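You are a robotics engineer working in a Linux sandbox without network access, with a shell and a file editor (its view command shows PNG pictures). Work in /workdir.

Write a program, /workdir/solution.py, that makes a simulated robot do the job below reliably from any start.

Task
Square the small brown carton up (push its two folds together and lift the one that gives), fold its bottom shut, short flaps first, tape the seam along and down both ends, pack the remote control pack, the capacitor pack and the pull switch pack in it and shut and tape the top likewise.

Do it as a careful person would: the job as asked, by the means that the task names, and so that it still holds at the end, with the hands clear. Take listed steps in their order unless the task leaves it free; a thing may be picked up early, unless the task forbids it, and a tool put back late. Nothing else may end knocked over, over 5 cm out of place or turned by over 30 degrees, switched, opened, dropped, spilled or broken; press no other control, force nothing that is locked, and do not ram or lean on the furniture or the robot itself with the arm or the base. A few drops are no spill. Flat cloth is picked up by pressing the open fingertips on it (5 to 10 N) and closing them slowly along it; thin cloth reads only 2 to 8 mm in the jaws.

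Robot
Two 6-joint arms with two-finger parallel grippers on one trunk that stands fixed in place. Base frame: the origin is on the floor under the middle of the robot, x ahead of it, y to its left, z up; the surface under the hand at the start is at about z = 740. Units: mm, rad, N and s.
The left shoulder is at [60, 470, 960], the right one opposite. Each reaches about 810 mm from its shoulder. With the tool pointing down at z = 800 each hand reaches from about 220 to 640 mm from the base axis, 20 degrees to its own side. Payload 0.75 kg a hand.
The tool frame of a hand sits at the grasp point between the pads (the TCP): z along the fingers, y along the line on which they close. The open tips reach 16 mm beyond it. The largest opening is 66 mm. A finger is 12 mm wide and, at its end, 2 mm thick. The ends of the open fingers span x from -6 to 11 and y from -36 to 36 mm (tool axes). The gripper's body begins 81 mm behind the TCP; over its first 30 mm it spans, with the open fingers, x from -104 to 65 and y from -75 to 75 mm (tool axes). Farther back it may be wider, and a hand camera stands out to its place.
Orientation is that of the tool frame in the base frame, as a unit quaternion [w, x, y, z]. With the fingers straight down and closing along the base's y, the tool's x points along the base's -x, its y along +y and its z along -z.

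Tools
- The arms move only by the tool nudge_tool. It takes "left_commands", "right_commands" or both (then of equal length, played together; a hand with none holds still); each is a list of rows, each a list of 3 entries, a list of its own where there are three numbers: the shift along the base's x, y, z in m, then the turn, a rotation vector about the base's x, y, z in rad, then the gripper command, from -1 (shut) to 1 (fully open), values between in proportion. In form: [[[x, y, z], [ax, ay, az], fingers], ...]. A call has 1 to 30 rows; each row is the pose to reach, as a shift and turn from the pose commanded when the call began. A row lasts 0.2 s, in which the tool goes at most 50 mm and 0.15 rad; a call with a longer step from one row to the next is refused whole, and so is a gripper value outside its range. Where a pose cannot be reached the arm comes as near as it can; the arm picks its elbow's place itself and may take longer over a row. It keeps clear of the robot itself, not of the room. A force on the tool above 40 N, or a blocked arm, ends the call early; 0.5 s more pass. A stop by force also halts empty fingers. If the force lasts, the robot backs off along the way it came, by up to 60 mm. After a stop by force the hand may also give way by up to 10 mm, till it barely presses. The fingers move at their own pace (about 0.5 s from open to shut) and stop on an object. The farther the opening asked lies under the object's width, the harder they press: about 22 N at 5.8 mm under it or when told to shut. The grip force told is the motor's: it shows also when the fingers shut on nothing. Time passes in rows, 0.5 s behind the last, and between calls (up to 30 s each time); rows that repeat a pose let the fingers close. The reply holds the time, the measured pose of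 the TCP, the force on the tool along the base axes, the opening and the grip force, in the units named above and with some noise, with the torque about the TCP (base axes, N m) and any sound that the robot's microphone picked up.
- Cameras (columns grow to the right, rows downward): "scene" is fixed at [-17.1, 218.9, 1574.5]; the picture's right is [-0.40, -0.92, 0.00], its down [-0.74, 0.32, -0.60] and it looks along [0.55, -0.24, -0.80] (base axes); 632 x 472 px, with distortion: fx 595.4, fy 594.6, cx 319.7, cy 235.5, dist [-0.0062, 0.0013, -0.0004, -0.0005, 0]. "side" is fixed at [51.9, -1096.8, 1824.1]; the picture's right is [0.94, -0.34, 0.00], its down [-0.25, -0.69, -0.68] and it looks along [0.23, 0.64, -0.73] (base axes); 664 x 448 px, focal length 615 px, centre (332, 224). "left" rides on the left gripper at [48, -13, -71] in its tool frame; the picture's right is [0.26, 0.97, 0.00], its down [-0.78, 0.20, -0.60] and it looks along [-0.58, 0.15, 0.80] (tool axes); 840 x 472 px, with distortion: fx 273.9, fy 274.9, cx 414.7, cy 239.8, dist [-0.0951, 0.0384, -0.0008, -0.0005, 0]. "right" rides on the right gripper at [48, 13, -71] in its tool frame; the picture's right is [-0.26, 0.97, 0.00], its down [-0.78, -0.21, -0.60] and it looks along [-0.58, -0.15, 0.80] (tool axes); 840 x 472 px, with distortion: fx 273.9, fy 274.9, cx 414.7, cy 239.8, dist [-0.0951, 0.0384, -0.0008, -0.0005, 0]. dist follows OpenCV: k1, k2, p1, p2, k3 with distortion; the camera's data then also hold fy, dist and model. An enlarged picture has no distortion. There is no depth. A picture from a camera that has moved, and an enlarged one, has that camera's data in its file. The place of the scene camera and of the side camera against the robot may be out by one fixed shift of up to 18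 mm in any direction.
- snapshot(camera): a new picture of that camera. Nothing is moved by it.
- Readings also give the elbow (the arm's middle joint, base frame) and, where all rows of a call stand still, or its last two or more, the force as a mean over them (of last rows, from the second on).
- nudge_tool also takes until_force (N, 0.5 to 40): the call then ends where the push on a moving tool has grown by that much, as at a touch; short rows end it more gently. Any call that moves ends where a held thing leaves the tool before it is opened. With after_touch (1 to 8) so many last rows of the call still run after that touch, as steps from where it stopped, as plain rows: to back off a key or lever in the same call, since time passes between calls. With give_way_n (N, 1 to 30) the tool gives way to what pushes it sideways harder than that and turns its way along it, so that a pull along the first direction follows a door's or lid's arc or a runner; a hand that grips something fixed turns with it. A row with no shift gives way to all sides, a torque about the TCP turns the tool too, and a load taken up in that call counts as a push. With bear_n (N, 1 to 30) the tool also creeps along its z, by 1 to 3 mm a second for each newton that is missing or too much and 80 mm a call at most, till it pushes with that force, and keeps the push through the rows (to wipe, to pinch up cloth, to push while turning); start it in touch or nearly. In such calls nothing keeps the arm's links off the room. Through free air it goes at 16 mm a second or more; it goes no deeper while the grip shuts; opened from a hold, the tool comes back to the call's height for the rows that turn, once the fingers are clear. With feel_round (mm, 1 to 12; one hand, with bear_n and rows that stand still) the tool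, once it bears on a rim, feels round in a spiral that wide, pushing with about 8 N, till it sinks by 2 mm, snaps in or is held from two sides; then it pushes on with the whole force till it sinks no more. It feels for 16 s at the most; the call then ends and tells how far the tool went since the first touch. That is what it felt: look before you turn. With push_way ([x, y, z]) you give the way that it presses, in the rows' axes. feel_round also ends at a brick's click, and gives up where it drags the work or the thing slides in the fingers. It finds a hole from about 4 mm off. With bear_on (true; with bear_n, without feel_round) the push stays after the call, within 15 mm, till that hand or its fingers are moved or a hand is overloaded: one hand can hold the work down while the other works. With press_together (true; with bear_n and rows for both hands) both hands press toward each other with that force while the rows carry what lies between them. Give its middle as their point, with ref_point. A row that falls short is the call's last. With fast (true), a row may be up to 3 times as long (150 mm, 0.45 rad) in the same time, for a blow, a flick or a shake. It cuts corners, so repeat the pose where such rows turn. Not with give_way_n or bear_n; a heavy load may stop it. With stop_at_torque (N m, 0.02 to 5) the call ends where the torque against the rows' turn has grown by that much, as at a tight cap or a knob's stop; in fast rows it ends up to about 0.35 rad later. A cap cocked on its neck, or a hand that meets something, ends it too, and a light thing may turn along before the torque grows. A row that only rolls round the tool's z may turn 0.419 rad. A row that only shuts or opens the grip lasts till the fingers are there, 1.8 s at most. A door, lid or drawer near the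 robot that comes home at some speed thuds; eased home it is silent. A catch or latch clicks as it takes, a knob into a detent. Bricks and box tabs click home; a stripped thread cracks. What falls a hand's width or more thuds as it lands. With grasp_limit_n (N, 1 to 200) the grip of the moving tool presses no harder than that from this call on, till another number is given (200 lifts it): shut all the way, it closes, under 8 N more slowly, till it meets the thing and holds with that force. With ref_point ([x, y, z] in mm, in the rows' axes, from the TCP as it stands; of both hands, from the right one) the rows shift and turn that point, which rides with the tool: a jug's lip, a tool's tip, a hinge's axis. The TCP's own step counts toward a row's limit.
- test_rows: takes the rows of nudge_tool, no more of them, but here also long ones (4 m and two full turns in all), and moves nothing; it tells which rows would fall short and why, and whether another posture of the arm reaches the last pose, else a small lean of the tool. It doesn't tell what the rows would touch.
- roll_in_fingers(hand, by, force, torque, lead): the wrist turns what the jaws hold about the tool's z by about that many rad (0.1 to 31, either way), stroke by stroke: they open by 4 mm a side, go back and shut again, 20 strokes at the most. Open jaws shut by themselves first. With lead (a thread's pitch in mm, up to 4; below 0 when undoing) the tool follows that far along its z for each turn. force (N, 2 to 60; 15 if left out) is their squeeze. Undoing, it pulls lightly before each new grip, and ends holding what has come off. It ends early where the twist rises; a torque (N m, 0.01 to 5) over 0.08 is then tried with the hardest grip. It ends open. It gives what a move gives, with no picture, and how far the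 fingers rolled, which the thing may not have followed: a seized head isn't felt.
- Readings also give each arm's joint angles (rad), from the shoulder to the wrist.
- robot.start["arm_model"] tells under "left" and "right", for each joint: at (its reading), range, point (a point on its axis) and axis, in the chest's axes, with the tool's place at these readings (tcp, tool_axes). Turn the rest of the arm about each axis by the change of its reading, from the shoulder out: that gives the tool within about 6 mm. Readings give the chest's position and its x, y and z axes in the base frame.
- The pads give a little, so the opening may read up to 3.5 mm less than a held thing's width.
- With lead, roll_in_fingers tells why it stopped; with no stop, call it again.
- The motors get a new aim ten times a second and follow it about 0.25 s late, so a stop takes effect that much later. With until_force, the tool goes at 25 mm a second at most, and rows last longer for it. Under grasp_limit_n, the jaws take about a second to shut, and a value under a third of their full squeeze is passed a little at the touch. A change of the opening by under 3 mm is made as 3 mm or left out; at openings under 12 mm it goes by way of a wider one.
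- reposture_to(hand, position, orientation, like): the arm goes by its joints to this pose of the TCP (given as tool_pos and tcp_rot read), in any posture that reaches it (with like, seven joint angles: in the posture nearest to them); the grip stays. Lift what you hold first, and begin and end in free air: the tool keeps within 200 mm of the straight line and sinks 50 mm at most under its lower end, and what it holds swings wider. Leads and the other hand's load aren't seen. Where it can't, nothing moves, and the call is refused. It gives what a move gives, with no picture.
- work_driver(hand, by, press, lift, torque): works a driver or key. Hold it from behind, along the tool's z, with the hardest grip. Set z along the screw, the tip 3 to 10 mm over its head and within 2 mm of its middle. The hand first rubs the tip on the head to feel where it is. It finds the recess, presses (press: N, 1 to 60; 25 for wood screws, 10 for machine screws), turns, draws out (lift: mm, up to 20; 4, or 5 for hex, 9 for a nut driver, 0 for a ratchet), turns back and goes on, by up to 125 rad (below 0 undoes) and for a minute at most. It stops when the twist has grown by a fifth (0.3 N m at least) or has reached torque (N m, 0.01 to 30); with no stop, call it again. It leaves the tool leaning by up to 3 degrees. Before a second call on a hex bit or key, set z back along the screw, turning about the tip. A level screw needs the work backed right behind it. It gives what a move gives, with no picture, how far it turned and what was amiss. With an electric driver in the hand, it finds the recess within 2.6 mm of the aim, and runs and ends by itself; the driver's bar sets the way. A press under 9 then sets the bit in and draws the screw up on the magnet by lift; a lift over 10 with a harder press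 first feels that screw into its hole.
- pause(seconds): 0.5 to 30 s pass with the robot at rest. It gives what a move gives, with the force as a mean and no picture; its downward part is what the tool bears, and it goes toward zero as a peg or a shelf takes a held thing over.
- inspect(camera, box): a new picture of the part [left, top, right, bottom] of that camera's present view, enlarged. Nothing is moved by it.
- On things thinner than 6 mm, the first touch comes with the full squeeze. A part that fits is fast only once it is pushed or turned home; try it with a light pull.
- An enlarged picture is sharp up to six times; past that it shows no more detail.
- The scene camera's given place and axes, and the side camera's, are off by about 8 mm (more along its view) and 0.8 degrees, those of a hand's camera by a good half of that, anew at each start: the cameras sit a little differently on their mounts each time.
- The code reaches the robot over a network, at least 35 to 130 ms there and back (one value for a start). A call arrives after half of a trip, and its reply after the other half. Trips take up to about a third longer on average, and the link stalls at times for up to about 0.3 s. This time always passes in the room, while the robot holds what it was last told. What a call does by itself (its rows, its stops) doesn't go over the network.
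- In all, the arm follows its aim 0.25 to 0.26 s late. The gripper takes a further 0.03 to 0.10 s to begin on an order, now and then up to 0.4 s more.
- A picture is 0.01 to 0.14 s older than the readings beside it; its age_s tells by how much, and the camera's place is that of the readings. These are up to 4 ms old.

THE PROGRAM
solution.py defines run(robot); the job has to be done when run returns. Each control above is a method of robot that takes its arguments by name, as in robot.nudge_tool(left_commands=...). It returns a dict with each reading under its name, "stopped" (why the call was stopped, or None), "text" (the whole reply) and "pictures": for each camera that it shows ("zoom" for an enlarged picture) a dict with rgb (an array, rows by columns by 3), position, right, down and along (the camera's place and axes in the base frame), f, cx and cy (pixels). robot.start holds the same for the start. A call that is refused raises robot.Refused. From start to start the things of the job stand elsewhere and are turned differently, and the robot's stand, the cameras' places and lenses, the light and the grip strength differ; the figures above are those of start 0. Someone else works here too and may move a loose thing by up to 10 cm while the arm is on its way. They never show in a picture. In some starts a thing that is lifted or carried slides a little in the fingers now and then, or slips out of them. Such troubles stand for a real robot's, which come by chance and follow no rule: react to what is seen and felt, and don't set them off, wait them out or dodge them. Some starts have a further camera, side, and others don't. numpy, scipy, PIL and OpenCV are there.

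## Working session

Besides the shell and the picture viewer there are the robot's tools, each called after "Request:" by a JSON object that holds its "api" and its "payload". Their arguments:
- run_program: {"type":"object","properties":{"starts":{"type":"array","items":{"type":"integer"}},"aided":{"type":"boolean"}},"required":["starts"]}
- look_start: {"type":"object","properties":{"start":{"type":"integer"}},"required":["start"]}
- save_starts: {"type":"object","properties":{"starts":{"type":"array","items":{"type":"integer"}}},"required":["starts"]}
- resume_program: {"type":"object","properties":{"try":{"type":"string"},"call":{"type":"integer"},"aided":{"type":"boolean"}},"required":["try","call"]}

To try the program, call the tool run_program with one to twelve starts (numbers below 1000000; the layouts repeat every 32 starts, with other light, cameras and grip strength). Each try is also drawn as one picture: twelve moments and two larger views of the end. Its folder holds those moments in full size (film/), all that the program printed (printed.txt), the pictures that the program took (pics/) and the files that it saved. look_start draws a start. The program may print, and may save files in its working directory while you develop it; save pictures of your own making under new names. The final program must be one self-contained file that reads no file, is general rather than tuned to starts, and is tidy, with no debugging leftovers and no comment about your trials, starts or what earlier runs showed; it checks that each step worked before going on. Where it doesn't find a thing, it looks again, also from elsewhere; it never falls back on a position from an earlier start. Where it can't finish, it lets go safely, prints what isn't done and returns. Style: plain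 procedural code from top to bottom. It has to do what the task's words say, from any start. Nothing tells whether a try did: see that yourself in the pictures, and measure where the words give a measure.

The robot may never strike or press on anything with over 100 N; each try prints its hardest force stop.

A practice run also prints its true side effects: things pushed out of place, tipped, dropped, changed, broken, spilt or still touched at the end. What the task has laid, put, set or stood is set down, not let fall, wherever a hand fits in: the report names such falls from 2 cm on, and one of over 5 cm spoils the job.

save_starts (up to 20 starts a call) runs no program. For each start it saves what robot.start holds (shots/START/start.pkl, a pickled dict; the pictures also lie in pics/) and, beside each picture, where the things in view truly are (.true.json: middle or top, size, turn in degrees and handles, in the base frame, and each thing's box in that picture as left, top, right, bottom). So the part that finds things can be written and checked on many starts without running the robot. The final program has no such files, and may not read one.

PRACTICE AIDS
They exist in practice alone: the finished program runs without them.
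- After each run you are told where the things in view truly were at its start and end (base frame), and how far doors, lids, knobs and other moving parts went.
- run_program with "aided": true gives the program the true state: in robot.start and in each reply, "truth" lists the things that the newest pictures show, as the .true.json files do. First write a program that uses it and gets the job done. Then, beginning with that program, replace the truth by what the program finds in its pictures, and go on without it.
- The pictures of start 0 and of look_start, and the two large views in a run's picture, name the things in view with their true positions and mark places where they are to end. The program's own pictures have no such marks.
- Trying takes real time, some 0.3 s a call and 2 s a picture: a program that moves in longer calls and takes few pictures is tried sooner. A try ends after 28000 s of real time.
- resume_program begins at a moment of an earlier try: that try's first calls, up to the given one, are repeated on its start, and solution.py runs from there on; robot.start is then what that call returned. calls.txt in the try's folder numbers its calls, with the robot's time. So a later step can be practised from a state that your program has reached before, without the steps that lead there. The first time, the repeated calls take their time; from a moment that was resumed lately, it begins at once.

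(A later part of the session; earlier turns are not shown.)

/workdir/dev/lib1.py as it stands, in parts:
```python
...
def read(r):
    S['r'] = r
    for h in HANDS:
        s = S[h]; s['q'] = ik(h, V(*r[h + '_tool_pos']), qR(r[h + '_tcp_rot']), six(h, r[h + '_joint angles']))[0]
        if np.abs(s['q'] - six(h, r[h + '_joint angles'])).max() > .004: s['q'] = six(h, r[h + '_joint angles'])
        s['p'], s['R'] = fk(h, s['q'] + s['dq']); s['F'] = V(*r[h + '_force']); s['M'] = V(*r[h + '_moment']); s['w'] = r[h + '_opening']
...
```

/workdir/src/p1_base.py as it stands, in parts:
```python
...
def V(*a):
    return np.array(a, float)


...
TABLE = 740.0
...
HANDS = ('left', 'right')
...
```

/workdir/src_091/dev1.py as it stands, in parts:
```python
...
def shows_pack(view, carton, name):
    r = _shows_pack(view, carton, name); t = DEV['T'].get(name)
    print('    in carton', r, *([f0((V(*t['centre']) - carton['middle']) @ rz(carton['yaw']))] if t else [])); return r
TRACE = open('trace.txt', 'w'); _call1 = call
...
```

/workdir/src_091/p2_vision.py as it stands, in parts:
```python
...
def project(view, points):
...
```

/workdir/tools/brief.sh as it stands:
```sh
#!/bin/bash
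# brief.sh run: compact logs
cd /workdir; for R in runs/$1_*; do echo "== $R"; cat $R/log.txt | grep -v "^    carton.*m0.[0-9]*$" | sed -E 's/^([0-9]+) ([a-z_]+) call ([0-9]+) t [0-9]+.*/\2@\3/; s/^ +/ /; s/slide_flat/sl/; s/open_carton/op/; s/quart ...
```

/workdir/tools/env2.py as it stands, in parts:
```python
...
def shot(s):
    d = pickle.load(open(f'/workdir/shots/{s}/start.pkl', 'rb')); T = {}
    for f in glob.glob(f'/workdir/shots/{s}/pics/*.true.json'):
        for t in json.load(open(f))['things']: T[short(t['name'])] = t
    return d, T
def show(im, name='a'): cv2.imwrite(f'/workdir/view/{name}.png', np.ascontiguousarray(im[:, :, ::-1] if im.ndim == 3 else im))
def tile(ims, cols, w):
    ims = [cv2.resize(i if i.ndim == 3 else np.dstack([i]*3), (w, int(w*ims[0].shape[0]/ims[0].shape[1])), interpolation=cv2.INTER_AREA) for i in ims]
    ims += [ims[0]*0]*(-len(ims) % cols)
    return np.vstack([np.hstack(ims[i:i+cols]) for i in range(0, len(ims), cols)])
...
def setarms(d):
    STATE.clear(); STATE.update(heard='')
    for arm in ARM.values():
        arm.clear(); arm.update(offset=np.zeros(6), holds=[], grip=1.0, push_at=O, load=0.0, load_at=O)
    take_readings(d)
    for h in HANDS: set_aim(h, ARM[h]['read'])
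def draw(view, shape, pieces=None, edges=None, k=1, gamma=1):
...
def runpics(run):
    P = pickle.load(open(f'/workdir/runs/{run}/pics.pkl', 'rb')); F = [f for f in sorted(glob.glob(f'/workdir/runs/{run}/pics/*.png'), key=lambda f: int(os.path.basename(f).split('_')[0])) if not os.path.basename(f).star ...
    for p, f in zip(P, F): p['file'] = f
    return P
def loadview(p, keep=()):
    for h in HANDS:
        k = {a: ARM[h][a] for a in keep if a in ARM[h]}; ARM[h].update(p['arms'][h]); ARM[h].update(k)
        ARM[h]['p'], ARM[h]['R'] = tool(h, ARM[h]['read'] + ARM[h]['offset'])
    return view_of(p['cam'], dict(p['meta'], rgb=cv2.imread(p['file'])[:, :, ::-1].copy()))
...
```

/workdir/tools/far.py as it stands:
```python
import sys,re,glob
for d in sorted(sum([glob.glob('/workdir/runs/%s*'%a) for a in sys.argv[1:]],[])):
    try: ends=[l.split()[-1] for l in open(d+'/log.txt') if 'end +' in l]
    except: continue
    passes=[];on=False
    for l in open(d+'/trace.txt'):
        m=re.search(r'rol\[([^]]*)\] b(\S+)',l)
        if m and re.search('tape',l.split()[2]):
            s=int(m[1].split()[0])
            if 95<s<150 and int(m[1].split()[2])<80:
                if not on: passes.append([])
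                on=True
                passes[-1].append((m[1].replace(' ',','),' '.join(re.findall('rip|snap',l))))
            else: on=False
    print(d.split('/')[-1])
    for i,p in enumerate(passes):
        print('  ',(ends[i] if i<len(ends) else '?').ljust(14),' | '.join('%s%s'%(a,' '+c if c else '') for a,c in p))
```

Request:
{"api": "run_program", "payload": {"starts": [53,50,32,34,37,38], "aided": true}}

```text
start 53: the program ran to its end; ended at 1095 s after 568 calls; force stops 0; side effects: none; picture: runs/092_start53/film.png
truly, at the start (base frame, mm): small brown carton middle [396.0, 124.0, 742.0], turned -98.0 degrees; remote control pack middle [629.0, -77.0, 755.0], turned -84.0 degrees; small brown carton inside top [352.0, 130.0, 818.0], turned -98.0 degrees; capacitor pack middle [625.0, -253.0, 759.0], turned -76.0 degrees; pull switch pack middle [506.0, -250.0, 757.0], turned -81.0 degrees; small brown carton left bottom flap middle [316.0, 171.0, 748.0], turned to 0.0 degrees (shut 90.0, open 0.0); small brown carton front bottom flap middle [308.0, 136.0, 742.0], turned to 0.0 degrees (shut 90.0, open 0.0); small brown carton left wall middle [400.0, 159.0, 748.0], turned to 2.0 degrees (shut 90.0, open 0.0); small brown carton right wall middle [371.0, -59.0, 744.0], turned to 2.0 degrees (shut 90.0, open 0.0); small brown carton right bottom flap middle [287.0, -48.0, 744.0], turned to -0.0 degrees (shut 90.0, open 0.0); small brown carton back bottom flap middle [287.0, -12.0, 751.0], turned to 0.0 degrees (shut 90.0, open 0.0); small brown carton back wall middle [376.0, -24.0, 751.0], turned to 178.0 degrees (shut 90.0, open 0.0); small brown carton left top flap middle [485.0, 148.0, 748.0], turned to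 0.0 degrees (shut 90.0, open 0.0); small brown carton front top flap middle [484.0, 112.0, 742.0], turned to 0.0 degrees (shut 90.0, open 0.0); small brown carton right top flap middle [455.0, -70.0, 744.0], turned to -0.0 degrees (shut 90.0, open 0.0); small brown carton back top flap middle [464.0, -36.0, 751.0], turned to 0.0 degrees (shut 90.0, open 0.0)
truly, at the end (base frame, mm): small brown carton middle [406.0, -69.0, 792.0], turned -139.0 degrees; remote control pack middle [398.0, -17.0, 762.0], turned -137.0 degrees; small brown carton inside top [356.0, -11.0, 748.0], turned -139.0 degrees; capacitor pack middle [375.0, 54.0, 766.0], turned -133.0 degrees; pull switch pack middle [307.0, -3.0, 764.0], turned -136.0 degrees; red tape gun middle [377.0, 181.0, 827.0], turned 79.0 degrees; small brown carton right top flap middle [299.0, -60.0, 839.0], turned to 90.0 degrees (shut 90.0, open 0.0); small brown carton front top flap middle [381.0, -41.0, 843.0], turned to 90.3 degrees (shut 90.0, open 0.0); small brown carton right wall middle [270.0, -85.0, 792.0], turned to 89.0 degrees (shut 90.0, open 0.0); small brown carton left top flap middle [411.0, 36.0, 839.0], turned to 90.0 degrees (shut 90.0, open 0.0); small brown carton back top flap middle [329.0, 16.0, 843.0], turned to 90.3 degrees (shut 90.0, open 0.0); small brown carton back wall middle [304.0, 45.0, 792.0], turned to 91.0 degrees (shut 90.0, open 0.0); small brown carton left wall middle [439.0, 61.0, 792.0], turned to 89.0 degrees (shut 90.0, open 0.0); small brown carton right bottom flap middle [299.0, -60.0, 745.0], turned to 89.7 degrees (shut 90.0, open 0.0); small brown carton front bottom flap middle [381.0, -41.0, 742.0], turned to 90.0 degrees (shut 90.0, open 0.0); small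 brown carton left bottom flap middle [411.0, 36.0, 745.0], turned to 89.7 degrees (shut 90.0, open 0.0)
truly, parts that move: small brown carton left bottom flap turns from 90 (shut) to 0 (open) degrees: 0 at the start, -1.1 to 141.4 on the way, 89.7 at the end; small brown carton front bottom flap turns from 90 (shut) to 0 (open) degrees: 0 at the start, 0 to 90.4 on the way, 90 at the end; small brown carton left wall turns from 90 (shut) to 0 (open) degrees: 2 at the start, 2 to 135 on the way, 89 at the end; small brown carton right wall turns from 90 (shut) to 0 (open) degrees: 2 at the start, 2 to 135 on the way, 89 at the end; small brown carton right bottom flap turns from 90 (shut) to 0 (open) degrees: -0 at the start, -1.4 to 141 on the way, 89.7 at the end; small brown carton back bottom flap turns from 90 (shut) to 0 (open) degrees: 0 at the start, 0 to 90.4 on the way, 90 at the end; small brown carton back wall turns from 90 (shut) to 0 (open) degrees: 178 at the start, 45 to 178 on the way, 91 at the end; small brown carton left top flap turns from 90 (shut) to 0 (open) degrees: 0 at the start, -3.4 to 134.4 on the way, 90 at the end

start 50: the program ran to its end; ended at 1167 s after 601 calls; force stops 0; side effects: none; picture: runs/092_start50/film.png
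truly, at the start (base frame, mm): small brown carton middle [389.0, 55.0, 742.0], turned -90.0 degrees; remote control pack middle [618.0, -110.0, 755.0], turned -73.0 degrees; small brown carton inside top [344.0, 55.0, 818.0], turned -90.0 degrees; capacitor pack middle [628.0, -284.0, 759.0], turned -92.0 degrees; pull switch pack middle [560.0, -266.0, 757.0], turned -87.0 degrees; small brown carton left bottom flap middle [304.0, 90.0, 748.0], turned to 0.0 degrees (shut 90.0, open 0.0); small brown carton left wall middle [389.0, 90.0, 748.0], turned to 2.0 degrees (shut 90.0, open 0.0); small brown carton right top flap middle [474.0, -131.0, 744.0], turned to -0.0 degrees (shut 90.0, open 0.0); small brown carton right wall middle [389.0, -131.0, 744.0], turned to 2.0 degrees (shut 90.0, open 0.0); small brown carton front bottom flap middle [300.0, 55.0, 742.0], turned to 0.0 degrees (shut 90.0, open 0.0); small brown carton back top flap middle [478.0, -95.0, 751.0], turned to 0.0 degrees (shut 90.0, open 0.0); small brown carton back wall middle [389.0, -95.0, 751.0], turned to 178.0 degrees (shut 90.0, open 0.0); small brown carton left top flap middle [474.0, 90.0, 748.0], turned to 0.0 degrees (shut 90.0, open 0.0); small brown carton right bottom flap middle [304.0, -130.0, 744.0], turned to -0.0 degrees (shut 90.0, open 0.0); small brown carton front top flap middle [478.0, 54.0, 742.0], turned to 0.0 degrees (shut 90.0, open 0.0); small brown carton back bottom flap middle [300.0, -95.0, 751.0], turned to 0.0 degrees (shut 90.0, open 0.0)
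truly, at the end (base frame, mm): small brown carton middle [410.0, -55.0, 792.0], turned -138.0 degrees; remote control pack middle [397.0, -11.0, 762.0], turned -141.0 degrees; small brown carton inside top [359.0, 2.0, 748.0], turned -138.0 degrees; capacitor pack middle [377.0, 60.0, 766.0], turned -138.0 degrees; pull switch pack middle [308.0, 6.0, 764.0], turned -137.0 degrees; red tape gun middle [436.0, 328.0, 769.0], turned 22.0 degrees; small brown carton right top flap middle [303.0, -48.0, 839.0], turned to 90.0 degrees (shut 90.0, open 0.0); small brown carton left top flap middle [413.0, 50.0, 839.0], turned to 90.0 degrees (shut 90.0, open 0.0); small brown carton back top flap middle [331.0, 29.0, 843.0], turned to 90.3 degrees (shut 90.0, open 0.0); small brown carton right wall middle [275.0, -74.0, 792.0], turned to 89.0 degrees (shut 90.0, open 0.0); small brown carton front top flap middle [385.0, -27.0, 843.0], turned to 90.3 degrees (shut 90.0, open 0.0); small brown carton left wall middle [441.0, 76.0, 792.0], turned to 89.0 degrees (shut 90.0, open 0.0); small brown carton back wall middle [306.0, 57.0, 792.0], turned to 91.0 degrees (shut 90.0, open 0.0); small brown carton left bottom flap middle [413.0, 50.0, 745.0], turned to 89.7 degrees (shut 90.0, open 0.0); small brown carton back bottom flap middle [331.0, 29.0, 742.0], turned to 90.0 degrees (shut 90.0, open 0.0); small brown carton front bottom flap middle [385.0, -27.0, 742.0], turned to 90.0 degrees (shut 90.0, open 0.0)
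truly, parts that move: small brown carton left bottom flap turns from 90 (shut) to 0 (open) degrees: 0 at the start, -0.8 to 141.3 on the way, 89.7 at the end; small brown carton left wall turns from 90 (shut) to 0 (open) degrees: 2 at the start, 2 to 135 on the way, 89 at the end; small brown carton right top flap turns from 90 (shut) to 0 (open) degrees: -0 at the start, -4.3 to 138.8 on the way, 90 at the end; small brown carton right wall turns from 90 (shut) to 0 (open) degrees: 2 at the start, 2 to 135 on the way, 89 at the end; small brown carton front bottom flap turns from 90 (shut) to 0 (open) degrees: 0 at the start, 0 to 90.4 on the way, 90 at the end; small brown carton back top flap turns from 90 (shut) to 0 (open) degrees: 0 at the start, -129.9 to 90.4 on the way, 90.3 at the end; small brown carton back wall turns from 90 (shut) to 0 (open) degrees: 178 at the start, 45 to 178 on the way, 91 at the end; small brown carton left top flap turns from 90 (shut) to 0 (open) degrees: 0 at the start, -2.8 to 134.4 on the way, 90 at the end

start 32: the program ran to its end; ended at 881 s after 463 calls; force stops 0; side effects: none; picture: runs/092_start32/film.png
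truly, at the start (base frame, mm): small brown carton middle [415.0, 64.0, 742.0], turned -75.0 degrees; remote control pack middle [645.0, -129.0, 755.0], turned -82.0 degrees; small brown carton inside top [372.0, 52.0, 818.0], turned -75.0 degrees; capacitor pack middle [635.0, -303.0, 759.0], turned -115.0 degrees; pull switch pack middle [533.0, -262.0, 757.0], turned -92.0 degrees; small brown carton left bottom flap middle [324.0, 76.0, 748.0], turned to 0.0 degrees (shut 90.0, open 0.0); small brown carton front bottom flap middle [329.0, 41.0, 742.0], turned to 0.0 degrees (shut 90.0, open 0.0); small brown carton left wall middle [406.0, 98.0, 748.0], turned to 2.0 degrees (shut 90.0, open 0.0); small brown carton back bottom flap middle [368.0, -104.0, 751.0], turned to 0.0 degrees (shut 90.0, open 0.0); small brown carton left top flap middle [488.0, 119.0, 748.0], turned to 0.0 degrees (shut 90.0, open 0.0); small brown carton back wall middle [453.0, -81.0, 751.0], turned to 178.0 degrees (shut 90.0, open 0.0); small brown carton right bottom flap middle [380.0, -137.0, 744.0], turned to -0.0 degrees (shut 90.0, open 0.0); small brown carton front top flap middle [500.0, 87.0, 742.0], turned to 0.0 degrees (shut 90.0, open 0.0); small brown carton right wall middle [463.0, -115.0, 744.0], turned to 2.0 degrees (shut 90.0, open 0.0); small brown carton back top flap middle [539.0, -58.0, 751.0], turned to 0.0 degrees (shut 90.0, open 0.0); red tape gun middle [422.0, 311.0, 769.0], turned 9.0 degrees
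truly, at the end (base frame, mm): small brown carton middle [399.0, -46.0, 792.0], turned -137.0 degrees; remote control pack middle [389.0, 4.0, 762.0], turned -134.0 degrees; small brown carton inside top [347.0, 10.0, 748.0], turned -137.0 degrees; capacitor pack middle [365.0, 73.0, 766.0], turned -137.0 degrees; pull switch pack middle [297.0, 14.0, 764.0], turned -136.0 degrees; red tape gun middle [416.0, 312.0, 769.0], turned 9.0 degrees; small brown carton right top flap middle [291.0, -40.0, 839.0], turned to 90.0 degrees (shut 90.0, open 0.0); small brown carton left top flap middle [400.0, 59.0, 839.0], turned to 90.0 degrees (shut 90.0, open 0.0); small brown carton right wall middle [264.0, -66.0, 792.0], turned to 89.0 degrees (shut 90.0, open 0.0); small brown carton back top flap middle [319.0, 37.0, 843.0], turned to 90.3 degrees (shut 90.0, open 0.0); small brown carton front top flap middle [373.0, -18.0, 843.0], turned to 90.3 degrees (shut 90.0, open 0.0); small brown carton left wall middle [428.0, 86.0, 792.0], turned to 89.0 degrees (shut 90.0, open 0.0); small brown carton back wall middle [293.0, 65.0, 792.0], turned to 91.0 degrees (shut 90.0, open 0.0); small brown carton left bottom flap middle [400.0, 59.0, 745.0], turned to 89.7 degrees (shut 90.0, open 0.0); small brown carton front bottom flap middle [373.0, -18.0, 742.0], turned to 90.0 degrees (shut 90.0, open 0.0); small brown carton back bottom flap middle [319.0, 37.0, 742.0], turned to 90.0 degrees (shut 90.0, open 0.0)
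truly, parts that move: small brown carton left bottom flap turns from 90 (shut) to 0 (open) degrees: 0 at the start, -0.5 to 141.1 on the way, 89.7 at the end; small brown carton front bottom flap turns from 90 (shut) to 0 (open) degrees: 0 at the start, 0 to 90.4 on the way, 90 at the end; small brown carton left wall turns from 90 (shut) to 0 (open) degrees: 2 at the start, 2 to 135 on the way, 89 at the end; small brown carton back bottom flap turns from 90 (shut) to 0 (open) degrees: 0 at the start, 0 to 90.4 on the way, 90 at the end; small brown carton left top flap turns from 90 (shut) to 0 (open) degrees: 0 at the start, -6.4 to 134.5 on the way, 90 at the end; small brown carton back wall turns from 90 (shut) to 0 (open) degrees: 178 at the start, 45 to 178 on the way, 91 at the end; small brown carton right bottom flap turns from 90 (shut) to 0 (open) degrees: -0 at the start, -2.9 to 141.1 on the way, 89.7 at the end; small brown carton front top flap turns from 90 (shut) to 0 (open) degrees: 0 at the start, -135.1 to 90.3 on the way, 90.3 at the end

start 34: the program ran to its end; ended at 1240 s after 656 calls; force stops 0; side effects: none; picture: runs/092_start34/film.png
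truly, at the start (base frame, mm): small brown carton middle [393.0, 29.0, 742.0], turned -92.0 degrees; remote control pack middle [560.0, -170.0, 755.0], turned -112.0 degrees; small brown carton inside top [349.0, 31.0, 818.0], turned -92.0 degrees; capacitor pack middle [584.0, -300.0, 759.0], turned -99.0 degrees; pull switch pack middle [496.0, -300.0, 757.0], turned -83.0 degrees; small brown carton left bottom flap middle [310.0, 68.0, 748.0], turned to 0.0 degrees (shut 90.0, open 0.0); small brown carton left wall middle [395.0, 64.0, 748.0], turned to 2.0 degrees (shut 90.0, open 0.0); small brown carton front bottom flap middle [304.0, 33.0, 742.0], turned to 0.0 degrees (shut 90.0, open 0.0); small brown carton left top flap middle [480.0, 61.0, 748.0], turned to 0.0 degrees (shut 90.0, open 0.0); small brown carton right top flap middle [470.0, -159.0, 744.0], turned to -0.0 degrees (shut 90.0, open 0.0); small brown carton right wall middle [385.0, -156.0, 744.0], turned to 2.0 degrees (shut 90.0, open 0.0); small brown carton front top flap middle [482.0, 26.0, 742.0], turned to 0.0 degrees (shut 90.0, open 0.0); small brown carton back top flap middle [475.0, -124.0, 751.0], turned to 0.0 degrees (shut 90.0, open 0.0); small brown carton back wall middle [387.0, -120.0, 751.0], turned to 178.0 degrees (shut 90.0, open 0.0); small brown carton right bottom flap middle [300.0, -152.0, 744.0], turned to -0.0 degrees (shut 90.0, open 0.0); small brown carton back bottom flap middle [298.0, -117.0, 751.0], turned to 0.0 degrees (shut 90.0, open 0.0)
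truly, at the end (base frame, mm): small brown carton middle [402.0, -56.0, 792.0], turned -140.0 degrees; remote control pack middle [388.0, -10.0, 762.0], turned -141.0 degrees; small brown carton inside top [353.0, 3.0, 748.0], turned -140.0 degrees; capacitor pack middle [373.0, 61.0, 766.0], turned -138.0 degrees; pull switch pack middle [298.0, 7.0, 764.0], turned -141.0 degrees; red tape gun middle [402.0, 280.0, 769.0], turned 25.0 degrees; small brown carton right top flap middle [295.0, -45.0, 839.0], turned to 90.0 degrees (shut 90.0, open 0.0); small brown carton left top flap middle [408.0, 49.0, 839.0], turned to 90.0 degrees (shut 90.0, open 0.0); small brown carton back top flap middle [326.0, 31.0, 843.0], turned to 90.3 degrees (shut 90.0, open 0.0); small brown carton front top flap middle [377.0, -27.0, 843.0], turned to 90.3 degrees (shut 90.0, open 0.0); small brown carton right wall middle [266.0, -70.0, 792.0], turned to 89.1 degrees (shut 90.0, open 0.0); small brown carton back wall middle [301.0, 60.0, 792.0], turned to 90.9 degrees (shut 90.0, open 0.0); small brown carton left wall middle [437.0, 74.0, 792.0], turned to 89.1 degrees (shut 90.0, open 0.0); small brown carton left bottom flap middle [408.0, 49.0, 745.0], turned to 89.7 degrees (shut 90.0, open 0.0); small brown carton back bottom flap middle [326.0, 31.0, 742.0], turned to 90.0 degrees (shut 90.0, open 0.0); small brown carton front bottom flap middle [377.0, -27.0, 742.0], turned to 90.0 degrees (shut 90.0, open 0.0)
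truly, parts that move: small brown carton left bottom flap turns from 90 (shut) to 0 (open) degrees: 0 at the start, -0.2 to 140.7 on the way, 89.7 at the end; small brown carton left wall turns from 90 (shut) to 0 (open) degrees: 2 at the start, 2 to 135 on the way, 89.1 at the end; small brown carton front bottom flap turns from 90 (shut) to 0 (open) degrees: 0 at the start, 0 to 90.4 on the way, 90 at the end; small brown carton left top flap turns from 90 (shut) to 0 (open) degrees: 0 at the start, -4.1 to 134.5 on the way, 90 at the end; small brown carton right top flap turns from 90 (shut) to 0 (open) degrees: -0 at the start, -5.4 to 138.8 on the way, 90 at the end; small brown carton right wall turns from 90 (shut) to 0 (open) degrees: 2 at the start, 2 to 90.8 on the way, 89.1 at the end; small brown carton front top flap turns from 90 (shut) to 0 (open) degrees: 0 at the start, -134.6 to 90.4 on the way, 90.3 at the end; small brown carton back top flap turns from 90 (shut) to 0 (open) degrees: 0 at the start, -130.5 to 90.5 on the way, 90.3 at the end

start 37: the program ran to its end; ended at 1005 s after 501 calls; force stops 1, the hardest at 40 N; side effects: none; picture: runs/092_start37/film.png
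truly, at the start (base frame, mm): small brown carton middle [325.0, 88.0, 742.0], turned -89.0 degrees; remote control pack middle [506.0, -50.0, 755.0], turned -89.0 degrees; small brown carton inside top [281.0, 87.0, 818.0], turned -89.0 degrees; capacitor pack middle [541.0, -272.0, 759.0], turned -97.0 degrees; pull switch pack middle [444.0, -271.0, 757.0], turned -91.0 degrees; small brown carton left wall middle [325.0, 123.0, 748.0], turned to 2.0 degrees (shut 90.0, open 0.0); small brown carton left bottom flap middle [240.0, 122.0, 748.0], turned to 0.0 degrees (shut 90.0, open 0.0); small brown carton left top flap middle [410.0, 124.0, 748.0], turned to 0.0 degrees (shut 90.0, open 0.0); small brown carton front bottom flap middle [236.0, 86.0, 742.0], turned to 0.0 degrees (shut 90.0, open 0.0); small brown carton front top flap middle [414.0, 89.0, 742.0], turned to 0.0 degrees (shut 90.0, open 0.0); red tape gun middle [336.0, 307.0, 769.0], turned 7.0 degrees; small brown carton back wall middle [327.0, -62.0, 751.0], turned to 178.0 degrees (shut 90.0, open 0.0); small brown carton back bottom flap middle [238.0, -63.0, 751.0], turned to 0.0 degrees (shut 90.0, open 0.0); small brown carton back top flap middle [416.0, -61.0, 751.0], turned to 0.0 degrees (shut 90.0, open 0.0)
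truly, at the end (base frame, mm): small brown carton middle [392.0, -54.0, 792.0], turned -141.0 degrees; remote control pack middle [382.0, -10.0, 762.0], turned -142.0 degrees; small brown carton inside top [344.0, 5.0, 748.0], turned -141.0 degrees; capacitor pack middle [364.0, 62.0, 766.0], turned -138.0 degrees; pull switch pack middle [295.0, 14.0, 764.0], turned -140.0 degrees; red tape gun middle [332.0, 308.0, 769.0], turned 7.0 degrees; small brown carton left top flap middle [400.0, 51.0, 839.0], turned to 90.0 degrees (shut 90.0, open 0.0); small brown carton back top flap middle [318.0, 34.0, 843.0], turned to 90.3 degrees (shut 90.0, open 0.0); small brown carton back wall middle [294.0, 64.0, 792.0], turned to 90.7 degrees (shut 90.0, open 0.0); small brown carton right top flap middle [286.0, -42.0, 839.0], turned to 90.2 degrees (shut 90.0, open 0.0); small brown carton left wall middle [429.0, 76.0, 792.0], turned to 89.3 degrees (shut 90.0, open 0.0); small brown carton front top flap middle [368.0, -24.0, 843.0], turned to 90.3 degrees (shut 90.0, open 0.0); small brown carton right wall middle [256.0, -66.0, 792.0], turned to 89.3 degrees (shut 90.0, open 0.0); small brown carton left bottom flap middle [400.0, 51.0, 745.0], turned to 89.7 degrees (shut 90.0, open 0.0); small brown carton back bottom flap middle [318.0, 34.0, 742.0], turned to 90.0 degrees (shut 90.0, open 0.0); blue plug middle [554.0, -508.0, 746.0], turned 179.0 degrees
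truly, parts that move: small brown carton left wall turns from 90 (shut) to 0 (open) degrees: 2 at the start, 2 to 135 on the way, 89.3 at the end; small brown carton left bottom flap turns from 90 (shut) to 0 (open) degrees: 0 at the start, 0 to 140.5 on the way, 89.7 at the end; small brown carton left top flap turns from 90 (shut) to 0 (open) degrees: 0 at the start, -3.5 to 134.5 on the way, 90 at the end; small brown carton front bottom flap turns from 90 (shut) to 0 (open) degrees: 0 at the start, 0 to 90.4 on the way, 90 at the end; small brown carton front top flap turns from 90 (shut) to 0 (open) degrees: 0 at the start, -135 to 90.4 on the way, 90.3 at the end; small brown carton back wall turns from 90 (shut) to 0 (open) degrees: 178 at the start, 45 to 178 on the way, 90.7 at the end; small brown carton back bottom flap turns from 90 (shut) to 0 (open) degrees: 0 at the start, 0 to 90.4 on the way, 90 at the end; small brown carton back top flap turns from 90 (shut) to 0 (open) degrees: 0 at the start, -131.4 to 90.5 on the way, 90.3 at the end

start 38: the program ran to its end; ended at 710 s after 357 calls; force stops 0; side effects: none; picture: runs/092_start38/film.png
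truly, at the start (base frame, mm): small brown carton middle [320.0, 8.0, 742.0], turned -109.0 degrees; remote control pack middle [526.0, -18.0, 755.0], turned -98.0 degrees; small brown carton inside top [277.0, 22.0, 818.0], turned -109.0 degrees; capacitor pack middle [533.0, -184.0, 759.0], turned -85.0 degrees; pull switch pack middle [440.0, -215.0, 757.0], turned -111.0 degrees; small brown carton back top flap middle [356.0, -162.0, 751.0], turned to 0.0 degrees (shut 90.0, open 0.0); small brown carton back wall middle [272.0, -134.0, 751.0], turned to 178.0 degrees (shut 90.0, open 0.0); small brown carton left wall middle [331.0, 42.0, 748.0], turned to 2.0 degrees (shut 90.0, open 0.0); small brown carton left bottom flap middle [250.0, 69.0, 748.0], turned to 0.0 degrees (shut 90.0, open 0.0); small brown carton left top flap middle [411.0, 15.0, 748.0], turned to 0.0 degrees (shut 90.0, open 0.0); small brown carton front bottom flap middle [235.0, 37.0, 742.0], turned to 0.0 degrees (shut 90.0, open 0.0); small brown carton front top flap middle [404.0, -20.0, 742.0], turned to 0.0 degrees (shut 90.0, open 0.0); small brown carton back bottom flap middle [188.0, -106.0, 751.0], turned to 0.0 degrees (shut 90.0, open 0.0); red tape gun middle [356.0, 355.0, 769.0], turned 2.0 degrees; blue plug middle [554.0, -458.0, 746.0], turned 179.0 degrees; carton leaflet middle [701.0, 25.0, 873.0], turned -97.0 degrees
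truly, at the end (base frame, mm): small brown carton middle [339.0, 56.0, 866.0], turned -145.0 degrees; remote control pack middle [535.0, -19.0, 755.0], turned -101.0 degrees; small brown carton inside top [383.0, -7.0, 911.0], turned -145.0 degrees; capacitor pack middle [545.0, -184.0, 759.0], turned -82.0 degrees; pull switch pack middle [483.0, -225.0, 757.0], turned -110.0 degrees; red tape gun middle [292.0, 238.0, 767.0], turned 68.0 degrees; small brown carton right bottom flap middle [321.0, -51.0, 913.0], turned to 90.0 degrees (shut 90.0, open 0.0); small brown carton right wall middle [289.0, -72.0, 866.0], turned to 87.9 degrees (shut 90.0, open 0.0); small brown carton back wall middle [422.0, -73.0, 866.0], turned to 92.1 degrees (shut 90.0, open 0.0); small brown carton back bottom flap middle [400.0, -41.0, 917.0], turned to 90.3 degrees (shut 90.0, open 0.0); small brown carton front bottom flap middle [361.0, 25.0, 917.0], turned to 90.3 degrees (shut 90.0, open 0.0); small brown carton left bottom flap middle [440.0, 35.0, 913.0], turned to 90.0 degrees (shut 90.0, open 0.0); small brown carton left wall middle [472.0, 56.0, 866.0], turned to 87.9 degrees (shut 90.0, open 0.0); small brown carton right top flap middle [289.0, -72.0, 782.0], turned to 0.0 degrees (shut 90.0, open 0.0); small brown carton back top flap middle [422.0, -72.0, 778.0], turned to 1.6 degrees (shut 90.0, open 0.0); small brown carton front top flap middle [338.0, 57.0, 778.0], turned to -0.9 degrees (shut 90.0, open 0.0)
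truly, parts that move: small brown carton back top flap turns from 90 (shut) to 0 (open) degrees: 0 at the start, 0 to 4.9 on the way, 1.6 at the end; small brown carton back wall turns from 90 (shut) to 0 (open) degrees: 178 at the start, 45 to 178 on the way, 92.1 at the end; small brown carton left wall turns from 90 (shut) to 0 (open) degrees: 2 at the start, 2 to 135 on the way, 87.9 at the end; small brown carton left bottom flap turns from 90 (shut) to 0 (open) degrees: 0 at the start, -1.2 to 141.4 on the way, 90 at the end; small brown carton left top flap turns from 90 (shut) to 0 (open) degrees: 0 at the start, 0 to 0.4 on the way, 0.4 at the end; small brown carton front bottom flap turns from 90 (shut) to 0 (open) degrees: 0 at the start, -1.5 to 90.4 on the way, 90.3 at the end; small brown carton front top flap turns from 90 (shut) to 0 (open) degrees: 0 at the start, -2.8 to 5.2 on the way, -0.9 at the end; small brown carton back bottom flap turns from 90 (shut) to 0 (open) degrees: 0 at the start, -2.9 to 90.3 on the way, 90.3 at the end
```

```bash
cd /workdir; W=2400 tools/brief.sh 092 | sed -E 's/ gun [0-9]+ \[[^]]*\] off \[[^]]*\]//g; s/ in carton//g'; python3 tools/far.py 092 | cut -c1-230
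```

```text
== runs/092_start32
survey [439 -10 106] gauge [4.6 -1.3 0.6] edge 243 [-2 0 0 0] [2 4 -1 0] [9 1 -2 0] [3 0 -1 0] sl@38 op@52 q@74 drag@91 sh@109 lo@126 tk@141  tp@158  pb@187  seam 11  end + ###########...  end - ############.. shove@205 q@214 q@231 sp@248 drag@264 pack@282  True [27 -26 -30] pack@305  True [56 37 -26] pack@327  True [-32 41 -28] drag@349 sh@367 lo@384 tk@400  tp@416  pb@443  seam 11  end + ##############  end - ############## END call 463 t 881 real 971 

== runs/092_start34
survey [389 -46 88] gauge [-1.0 -0.7 0.5] edge 189 [0 0 0 0] [0 1 -2 0] [1 1 0 0] [-1 -2 -1 0] sl@46  carton [354 -39 91 2 0 3 -1 1] m0.94 | off [-8 2 -7 0 0 3 -1 1] dz 0 op@61 q@83 drag@100 sh@118 lo@135 tk@150  tp@166  pb@193  seam 11  end + ###########...  end - ############.. shove@211 q@219 q@236 drag@253 sp@270 drag@286 pack@303  True [21 -33 -30] pack@324  True [55 30 -26] pack@347  True [-35 33 -28] drag@367 sh@384 lo@401 tk@417 While trying to tape the seam: the tape gun does not hang in the hand as it should back_off@431 pb@436 lo@452 tk@467  tp@483  pb@509  seam 5  end + ##############  end - ........###### lo@527 tk@542  STOP 553 stopped in row 3 (left hand): the held thing left the tool; the commanded pose is now the measured o While trying to tape the seam: an arm was stopped: stopped in row 3 (left hand): the held thing left the tool; the commanded pose is now the measured one back_off@555 pb@560  seam 5  end + ##############  end - ........###### lo@580 tk@594  tp@609  pb@636  seam 11  end + ##############  end - ############## END call 656 t 1240 real 1446 

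== runs/092_start37
survey [329 13 91] gauge [3.0 0.7 0.5] edge 165 [-1 0 0 0] [0 2 -1 0] [1 2 0 0] [2 1 -1 0] sl@38 op@53  STOP 64 stopped in row 9 (left hand): the force on the tool passed its limit at 40 N (the readings are from  While trying to square the carton up: an arm was stopped: stopped in row 9 (left hand): the force on the tool passed its limit at 40 N (the readings are from after the stop); the commanded pose is now the measured one back_off@66 op@77  carton [342 -83 84 92 -2 0 1 9] m0.92 | off [-2 1 1 0 -2 0 1 9] dz 0 q@99 drag@116 sh@134 lo@151 tk@165  tp@181  pb@208  seam 11  end + ############..  end - ############.. shove@226 q@235 q@253 drag@270 sp@287 drag@303 pack@321  True [17 -31 -30] pack@343  True [52 34 -26] pack@365  True [-32 37 -28] drag@387 sh@405 lo@422 tk@438  tp@454  pb@480  seam 9  end + ##############  end - ############## END call 500 t 1005 real 1108 

== runs/092_start38
survey [295 -64 71] gauge [0.0 0.0 0.0] edge 285 [3 -1 0 0] [-1 -3 -2 0] [-2 -4 -2 0] [-2 -2 -1 0] sl@38 op@53  poor look [364 -42 77 83 1 1 -6 0] 0.42  poor look [369 -35 79 80 -3 -2 2 4] 0.49  poor look [370 -35 80 81 -2 -1 1 3] 0.41  poor look [367 -41 78 83 -1 1 -2 -2] 0.4  carton [369 -35 79 80 -3 -2 2 4] m0.40 | off [-4 4 2 0 -3 -2 1 4] dz 13 q@87 drag@104 sh@121 lo@138 While trying to tape the seam: the right arm cannot reach [458.  49. 935.] back_off@145 lo@157 tk@172  tp@188  While trying to tape the seam: the left arm cannot reach [ 610.  169. 1002.] back_off@201 pb@206  seam 6  end + ..............  end - ###########... lo@224 tk@239  tp@255  While trying to tape the seam: the left arm cannot reach [613. 186. 978.] back_off@269 pb@274  seam 7  end + ..............  end - ###########... lo@292 tk@307  tp@324  While trying to tape the seam: the left arm cannot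 reach [ 601.  174. 1022.] back_off@338 pb@343  STOP 346 stopped in row 4 (left hand): the held thing left the tool; the commanded pose is now the measured o  346 heard: thud Stopped: an arm was stopped: stopped in row 4 (left hand): the held thing left the tool; the commanded pose is now the measured one. Not done: shut and tape its bottom turn it over pack the three packs shut and tape its top. back_off@348 END call 357 t 710 real 827 

== runs/092_start50
survey [382 -20 90] gauge [-7.0 0.7 -0.2] edge 234 [4 -1 0 0] [1 0 0 0] [-5 0 -17 0] [0 -1 -1 0] sl@38 op@53 op@75 q@95 drag@112 sh@130 lo@147 tk@162  tp@189  pb@216  seam 11  end + ############..  end - ############.. shove@234 q@243 q@260 drag@277 sp@294 drag@310 pack@328  True [20 -41 -30] pack@350 pack@360 pack@370  True [52 25 -26] pack@393  True [-35 28 -28] drag@415 sh@432 lo@449 tk@465  tp@480  pb@506  seam 11  end + ....##########  end - ############## lo@524 tk@539  tp@556  pb@581  seam 11  end + ##############  end - ############## END call 601 t 1167 real 1319 

== runs/092_start53
survey [389 52 82] gauge [3.0 2.3 0.0] edge 243 [-1 0 0 0] [2 3 0 0] [16 14 89 0] [3 1 0 0] sl@38 op@53 q@75 drag@92 sh@110 lo@126 tk@141  tp@157  pb@185  seam 11  end + ############..  end - ###########... shove@203 q@211 q@228 drag@245 sp@263 pack@279  True [24 -28 -30] pack@301 pack@311  True [55 37 -26] pack@335  True [-34 38 -28] drag@358 sh@376 lo@393 tk@409  tp@425  pb@452  seam 11  end + ##############  end - ####....###### lo@470 tk@485  tp@502  pb@528  STOP 531 stopped in row 1 (left hand): the held thing left the tool; the commanded pose is now the measured o  531 heard: thud While trying to tape the seam: an arm was stopped: stopped in row 1 (left hand): the held thing left the tool; the commanded pose is now the measured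 one back_off@533  seam 11  end + ##############  end - ############## Stopped: the tape gun is not to be seen. Not done: shut and tape its top. back_off@560 END call 568 t 1094 real 1199 

092_start32
   ###########... 98,3,69 | 106,3,68 | 119,6,63 | 123,4,58 | 127,5,53 | 131,4,44 | 127,5,42 rip | 127,3,34 rip | 128,1,22 | 127,1,11 rip | 126,0,7 | 125,-1,8 | 127,0,9 snap
   ############## 98,-4,70 | 106,-3,69 | 120,-1,62 | 127,2,52 | 134,0,36 | 127,1,38 rip | 128,1,24 rip | 128,-2,14 rip | 128,-1,2 snap rip | 127,3,3 | 126,2,5 snap rip snap
092_start34
   ###########... 100,-4,68 rip rip | 104,-4,68 | 116,-5,66 | 123,-5,62 | 126,-3,56 | 134,-3,41 | 127,-4,41 | 127,-6,30 rip | 128,-8,19 | 127,-9,10 | 125,-4,11 rip | 125,-6,12 snap
   ############## 96,-9,68 rip | 98,-8,68 | 107,-9,67 | 126,-6,49 rip | 134,-7,35 | 127,-5,37 rip | 127,-7,22 | 127,-9,17 | 127,-9,2 rip snap rip | 126,-7,4 | 125,-7,6 snap rip snap
   ############## 98,5,68 | 106,5,68 | 122,5,60 | 127,3,46 | 132,3,37 | 127,6,35 | 127,6,23 rip | 127,4,14 rip | 127,4,2 snap rip | 125,9,4 | 126,10,4 snap
092_start37
   ############.. 96,2,70 rip | 100,3,67 | 111,2,67 | 120,1,63 | 127,2,51 | 131,3,43 | 128,4,40 | 128,2,30 rip | 128,2,20 | 128,0,6 rip | 125,2,7 | 125,2,9 snap
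   ############## 98,-1,68 rip | 102,0,69 | 114,1,67 | 121,-1,60 | 128,1,51 | 134,-2,39 | 127,1,40 | 128,-1,23 rip | 126,-4,18 | 127,-4,4 | 125,0,8 snap rip
092_start38
   .............. 101,-11,69 rip
   .............. 98,2,69 | 102,1,68 rip
   ?              97,-6,69 rip | 98,-10,70
092_start50
   ############.. 97,9,69 rip rip rip | 101,10,68 | 111,10,68 | 122,10,61 | 127,12,51 | 134,11,39 | 128,11,37 rip | 128,14,23 rip | 128,12,15 | 128,10,4 rip | 128,18,6 | 129,17,9 snap
   ....########## 96,5,69 | 104,7,68 | 124,5,58 | 127,7,43 | 135,7,35 | 127,8,34 | 127,10,19 snap rip | 127,8,12 | 127,7,0 | 126,13,1 snap rip
   ############## 97,-6,69 rip rip | 100,-7,68 | 110,-6,68 | 127,-4,52 | 132,-5,38 | 127,-4,38 | 127,-4,25 rip | 127,-7,16 | 126,-9,5 rip | 125,-7,5 snap rip
092_start53
   ############.. 102,10,69 | 112,10,69 | 120,9,63 | 127,9,51 | 130,10,46 | 128,12,44 rip | 129,9,33 rip | 127,7,24 | 127,7,11 rip | 126,24,2 | 130,24,4 snap
   ############## 96,7,69 | 104,8,68 | 116,6,65 | 127,3,45 | 135,3,36 | 127,5,36 | 126,3,26 rip | 127,1,16 | 127,1,5 rip snap rip | 126,5,1 | 128,6,3 snap
   ############## 96,-1,69 rip | 98,-2,69 | 107,0,68 | 124,-3,58 | 127,0,48 | 135,-2,37 | 127,0,38 | 127,-2,24 rip | 127,-4,17 | 127,-5,5 rip | 125,-2,4 snap rip
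```

View /workdir/runs/092_start53/film.png

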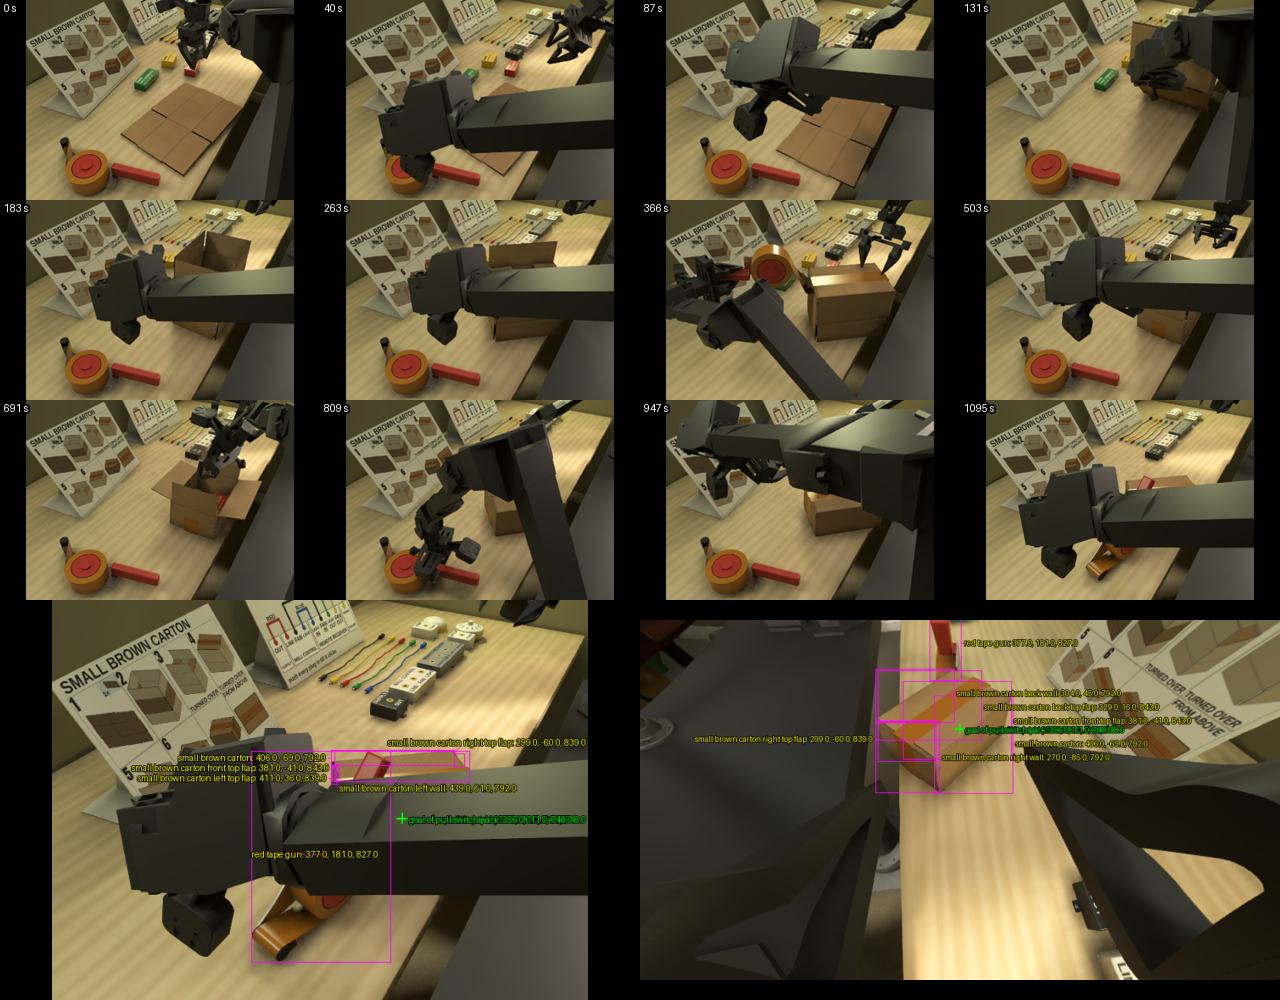

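```bash
cd /workdir; grep -h "put_gun_back\|back_off" runs/092_start53/trace.txt | tail -14 | cut -c1-220; echo; grep -h "put_gun_back\|back_off" runs/092_start38/trace.txt | tail -14 | cut -c1-220; for R in runs/07* runs/08* runs/09*; do grep -H "left the tool" $R/log.txt | grep STOP | cut -c1-70; done
```

```text
532 1042 put_gun_back+13 l[388 253 1129] F[0 -2 -2] w0 c[358 -10 41 91 90 90 90 90] z792
533 1043 put_gun_back+13 r[311 -130 944] F[0 -1 -1] w66 c[358 -10 41 91 90 90 90 90] z792
534 1044 back_off+6 l[388 253 1129] F[-1 0 -2] w0 c[358 -10 41 91 90 90 90 90] z792
535 1045 back_off+6 r[311 -130 944] F[-1 -2 -3] w66 c[358 -10 41 91 90 90 90 90] z792
536 1046 back_off+20 l[388 253 1130] F[-1 1 0] w20 c[358 -10 41 91 90 90 90 90] z792
537 1048 back_off+21 l[389 293 1131] F[4 -3 3] w20 c[358 -10 41 91 90 90 90 90] z792
538 1049 back_off+20 r[311 -129 945] F[0 0 1] w66 c[358 -10 41 91 90 90 90 90] z792
539 1051 back_off+21 r[311 -169 1062] F[0 0 -3] w66 c[358 -10 41 91 90 90 90 90] z792
561 1084 back_off+6 l[442 363 1025] F[2 0 0] w66 c[358 -10 41 91 90 90 90 90] z792
562 1085 back_off+6 r[441 -78 1031] F[-1 -1 0] w66 c[358 -10 41 91 90 90 90 90] z792
563 1086 back_off+20 l[442 363 1025] F[2 1 0] w66 c[358 -10 41 91 90 90 90 90] z792
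564 1088 back_off+21 l[442 404 1059] F[1 1 -3] w66 c[358 -10 41 91 90 90 90 90] z792
565 1089 back_off+20 r[441 -78 1031] F[-1 0 -2] w66 c[358 -10 41 91 90 90 90 90] z792
566 1090 back_off+21 r[443 -118 1059] F[7 3 -1] w66 c[358 -10 41 91 90 90 90 90] z792

341 684 back_off+21 l[580 217 1055] F[4 -1 -7] w22 c[369 18 38 88 90 90 90 90] z866 rol[109 39 119] b50 pry-1.3 mod[108 43 112] aim[100 -6 57]
342 685 back_off+20 r[314 -58 934] F[0 -1 -1] w66 c[369 18 38 88 90 90 90 90] z866 rol[108 39 122] b50 pry-1.5 mod[108 44 114] aim[107 43 117]
343 687 back_off+21 r[313 -99 1061] F[0 1 -4] w66 c[369 18 37 88 90 90 90 90] z866 rol[108 41 123] b50 pry-1.6 mod[108 45 115] aim[107 43 117]
344 688 put_gun_back+11 l[574 218 1084] F[3 0 -7] w22 c[369 18 37 88 90 90 90 90] z866 rol[100 44 142] b50 pry-0.3 mod[104 49 140] aim[107 43 117] snap
345 693 put_gun_back+12 l[382 249 1206] F[5 -5 0] w22 c[369 18 37 88 90 90 90 90] z866 rol[164 204 139] b50 pry0.3 mod[159 207 146] aim[101 49 145]
346 695 put_gun_back+13 l[411 300 1128] F[0 -1 2] w0 c[380 -8 35 88 90 90 90 90] z866 thud
347 695 put_gun_back+13 l[412 300 1128] F[0 -1 -1] w0 c[380 -8 35 88 90 90 90 90] z866
348 696 put_gun_back+13 r[314 -99 1063] F[1 1 0] w66 c[380 -8 35 88 90 90 90 90] z866
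349 697 back_off+6 l[412 300 1129] F[1 0 -1] w0 c[380 -8 35 88 90 90 90 90] z866
350 698 back_off+6 r[314 -99 1063] F[0 1 1] w66 c[380 -8 35 88 90 90 90 90] z866
351 699 back_off+20 l[412 300 1129] F[-1 1 -2] w20 c[380 -8 35 88 90 90 90 90] z866
352 701 back_off+21 l[412 342 1130] F[4 -4 2] w20 c[380 -8 35 88 90 90 90 90] z866
353 701 back_off+20 r[314 -99 1063] F[1 1 -1] w66 c[380 -8 35 88 90 90 90 90] z866
354 703 back_off+21 r[311 -139 1063] F[4 4 2] w66 c[380 -8 35 88 90 90 90 90] z866
runs/077_start19/log.txt:   STOP 359 stopped in row 6 (left hand): the
runs/077_start25/log.txt:   STOP 334 stopped in row 5 (right hand): th
runs/077_start25/log.txt:   STOP 335 stopped (right hand): the held th
runs/077_start6/log.txt:   STOP 366 stopped in row 5 (left hand): the 
runs/079_start2/log.txt:   STOP 420 stopped in row 6 (left hand): the 
runs/087_start41/log.txt:   STOP 329 stopped in row 5 (right hand): th
runs/087_start44/log.txt:   STOP 286 stopped in row 7 (right hand): th
runs/091_start74/log.txt:   STOP 303 stopped in row 10 (left hand): th
runs/091_start74/log.txt:   STOP 462 stopped in row 4 (left hand): the
runs/091_start74/log.txt:   STOP 528 stopped in row 14 (left hand): th
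runs/091_start74/log.txt:   STOP 705 stopped in row 5 (right hand): th
runs/092_start34/log.txt:   STOP 553 stopped in row 3 (left hand): the
runs/092_start38/log.txt:   STOP 346 stopped in row 4 (left hand): the
runs/092_start53/log.txt:   STOP 531 stopped in row 1 (left hand): the
```

```bash
cd /workdir; cat > /tmp/te.py <<'EOF'
exec(open('/workdir/tools/env2.py').read())
run='092_start38'
P=runpics(run); setarms(shot(0)[0])
last=[p for p in P if p['tag']=='carton'][0]
ims=[]
for p in P[:16:3]:
    for h in HANDS:
        for k in ('offset','mount'): p['arms'][h][k]=last['arms'][h][k]
    v=loadview(p); im=draw(v,None)
    for x,c in ((165,(0,255,0)),(285,(255,0,0))):
        for y in (-150,0,150):
            q=project(v,V(x,y,TABLE)); cv2.circle(im,(int(q[0]),int(q[1])),4,c,-1)
    ims.append(im)
show(tile(ims,2,800))
EOF
python3 /tmp/te.py; grep -h "^survey" runs/0[789]*/log.txt | sed -E 's/.*edge ([0-9]+).*/\1/' | tr '\n' ' '; grep -n "edge" src/p3_steps.py src/p4_tape.py src/p5_job.py | grep STATE
```

```text
240 162 192 243 195 177 240 192 243 195 192 243 240 192 192 243 189 192 192 243 240 192 189 195 189 189 237 192 195 240 192 189 186 192 192 201 195 231 243 189 195 195 189 243 189 165 285 234 243 src/p3_steps.py:44:    STATE.update(carton=carton_at(*place, 2), guesses=[], edge=table_edge(views[::3]), things={})
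src/p3_steps.py:121:    return max(grid(np.arange(max(305, STATE['edge'] + 75), 386, 5), np.arange(-130, 41, 10), [0]), key=merit)[:2]
src/p3_steps.py:134:    return max((V(max(x - d / 3, STATE['edge'] + 95), y - d, yaw - d / 8) for d in range(0, 36, 5)), key=merit)
src/p4_tape.py:362:    xs = [max(x, STATE['edge'] + 70) for x in (300, 330)]
```

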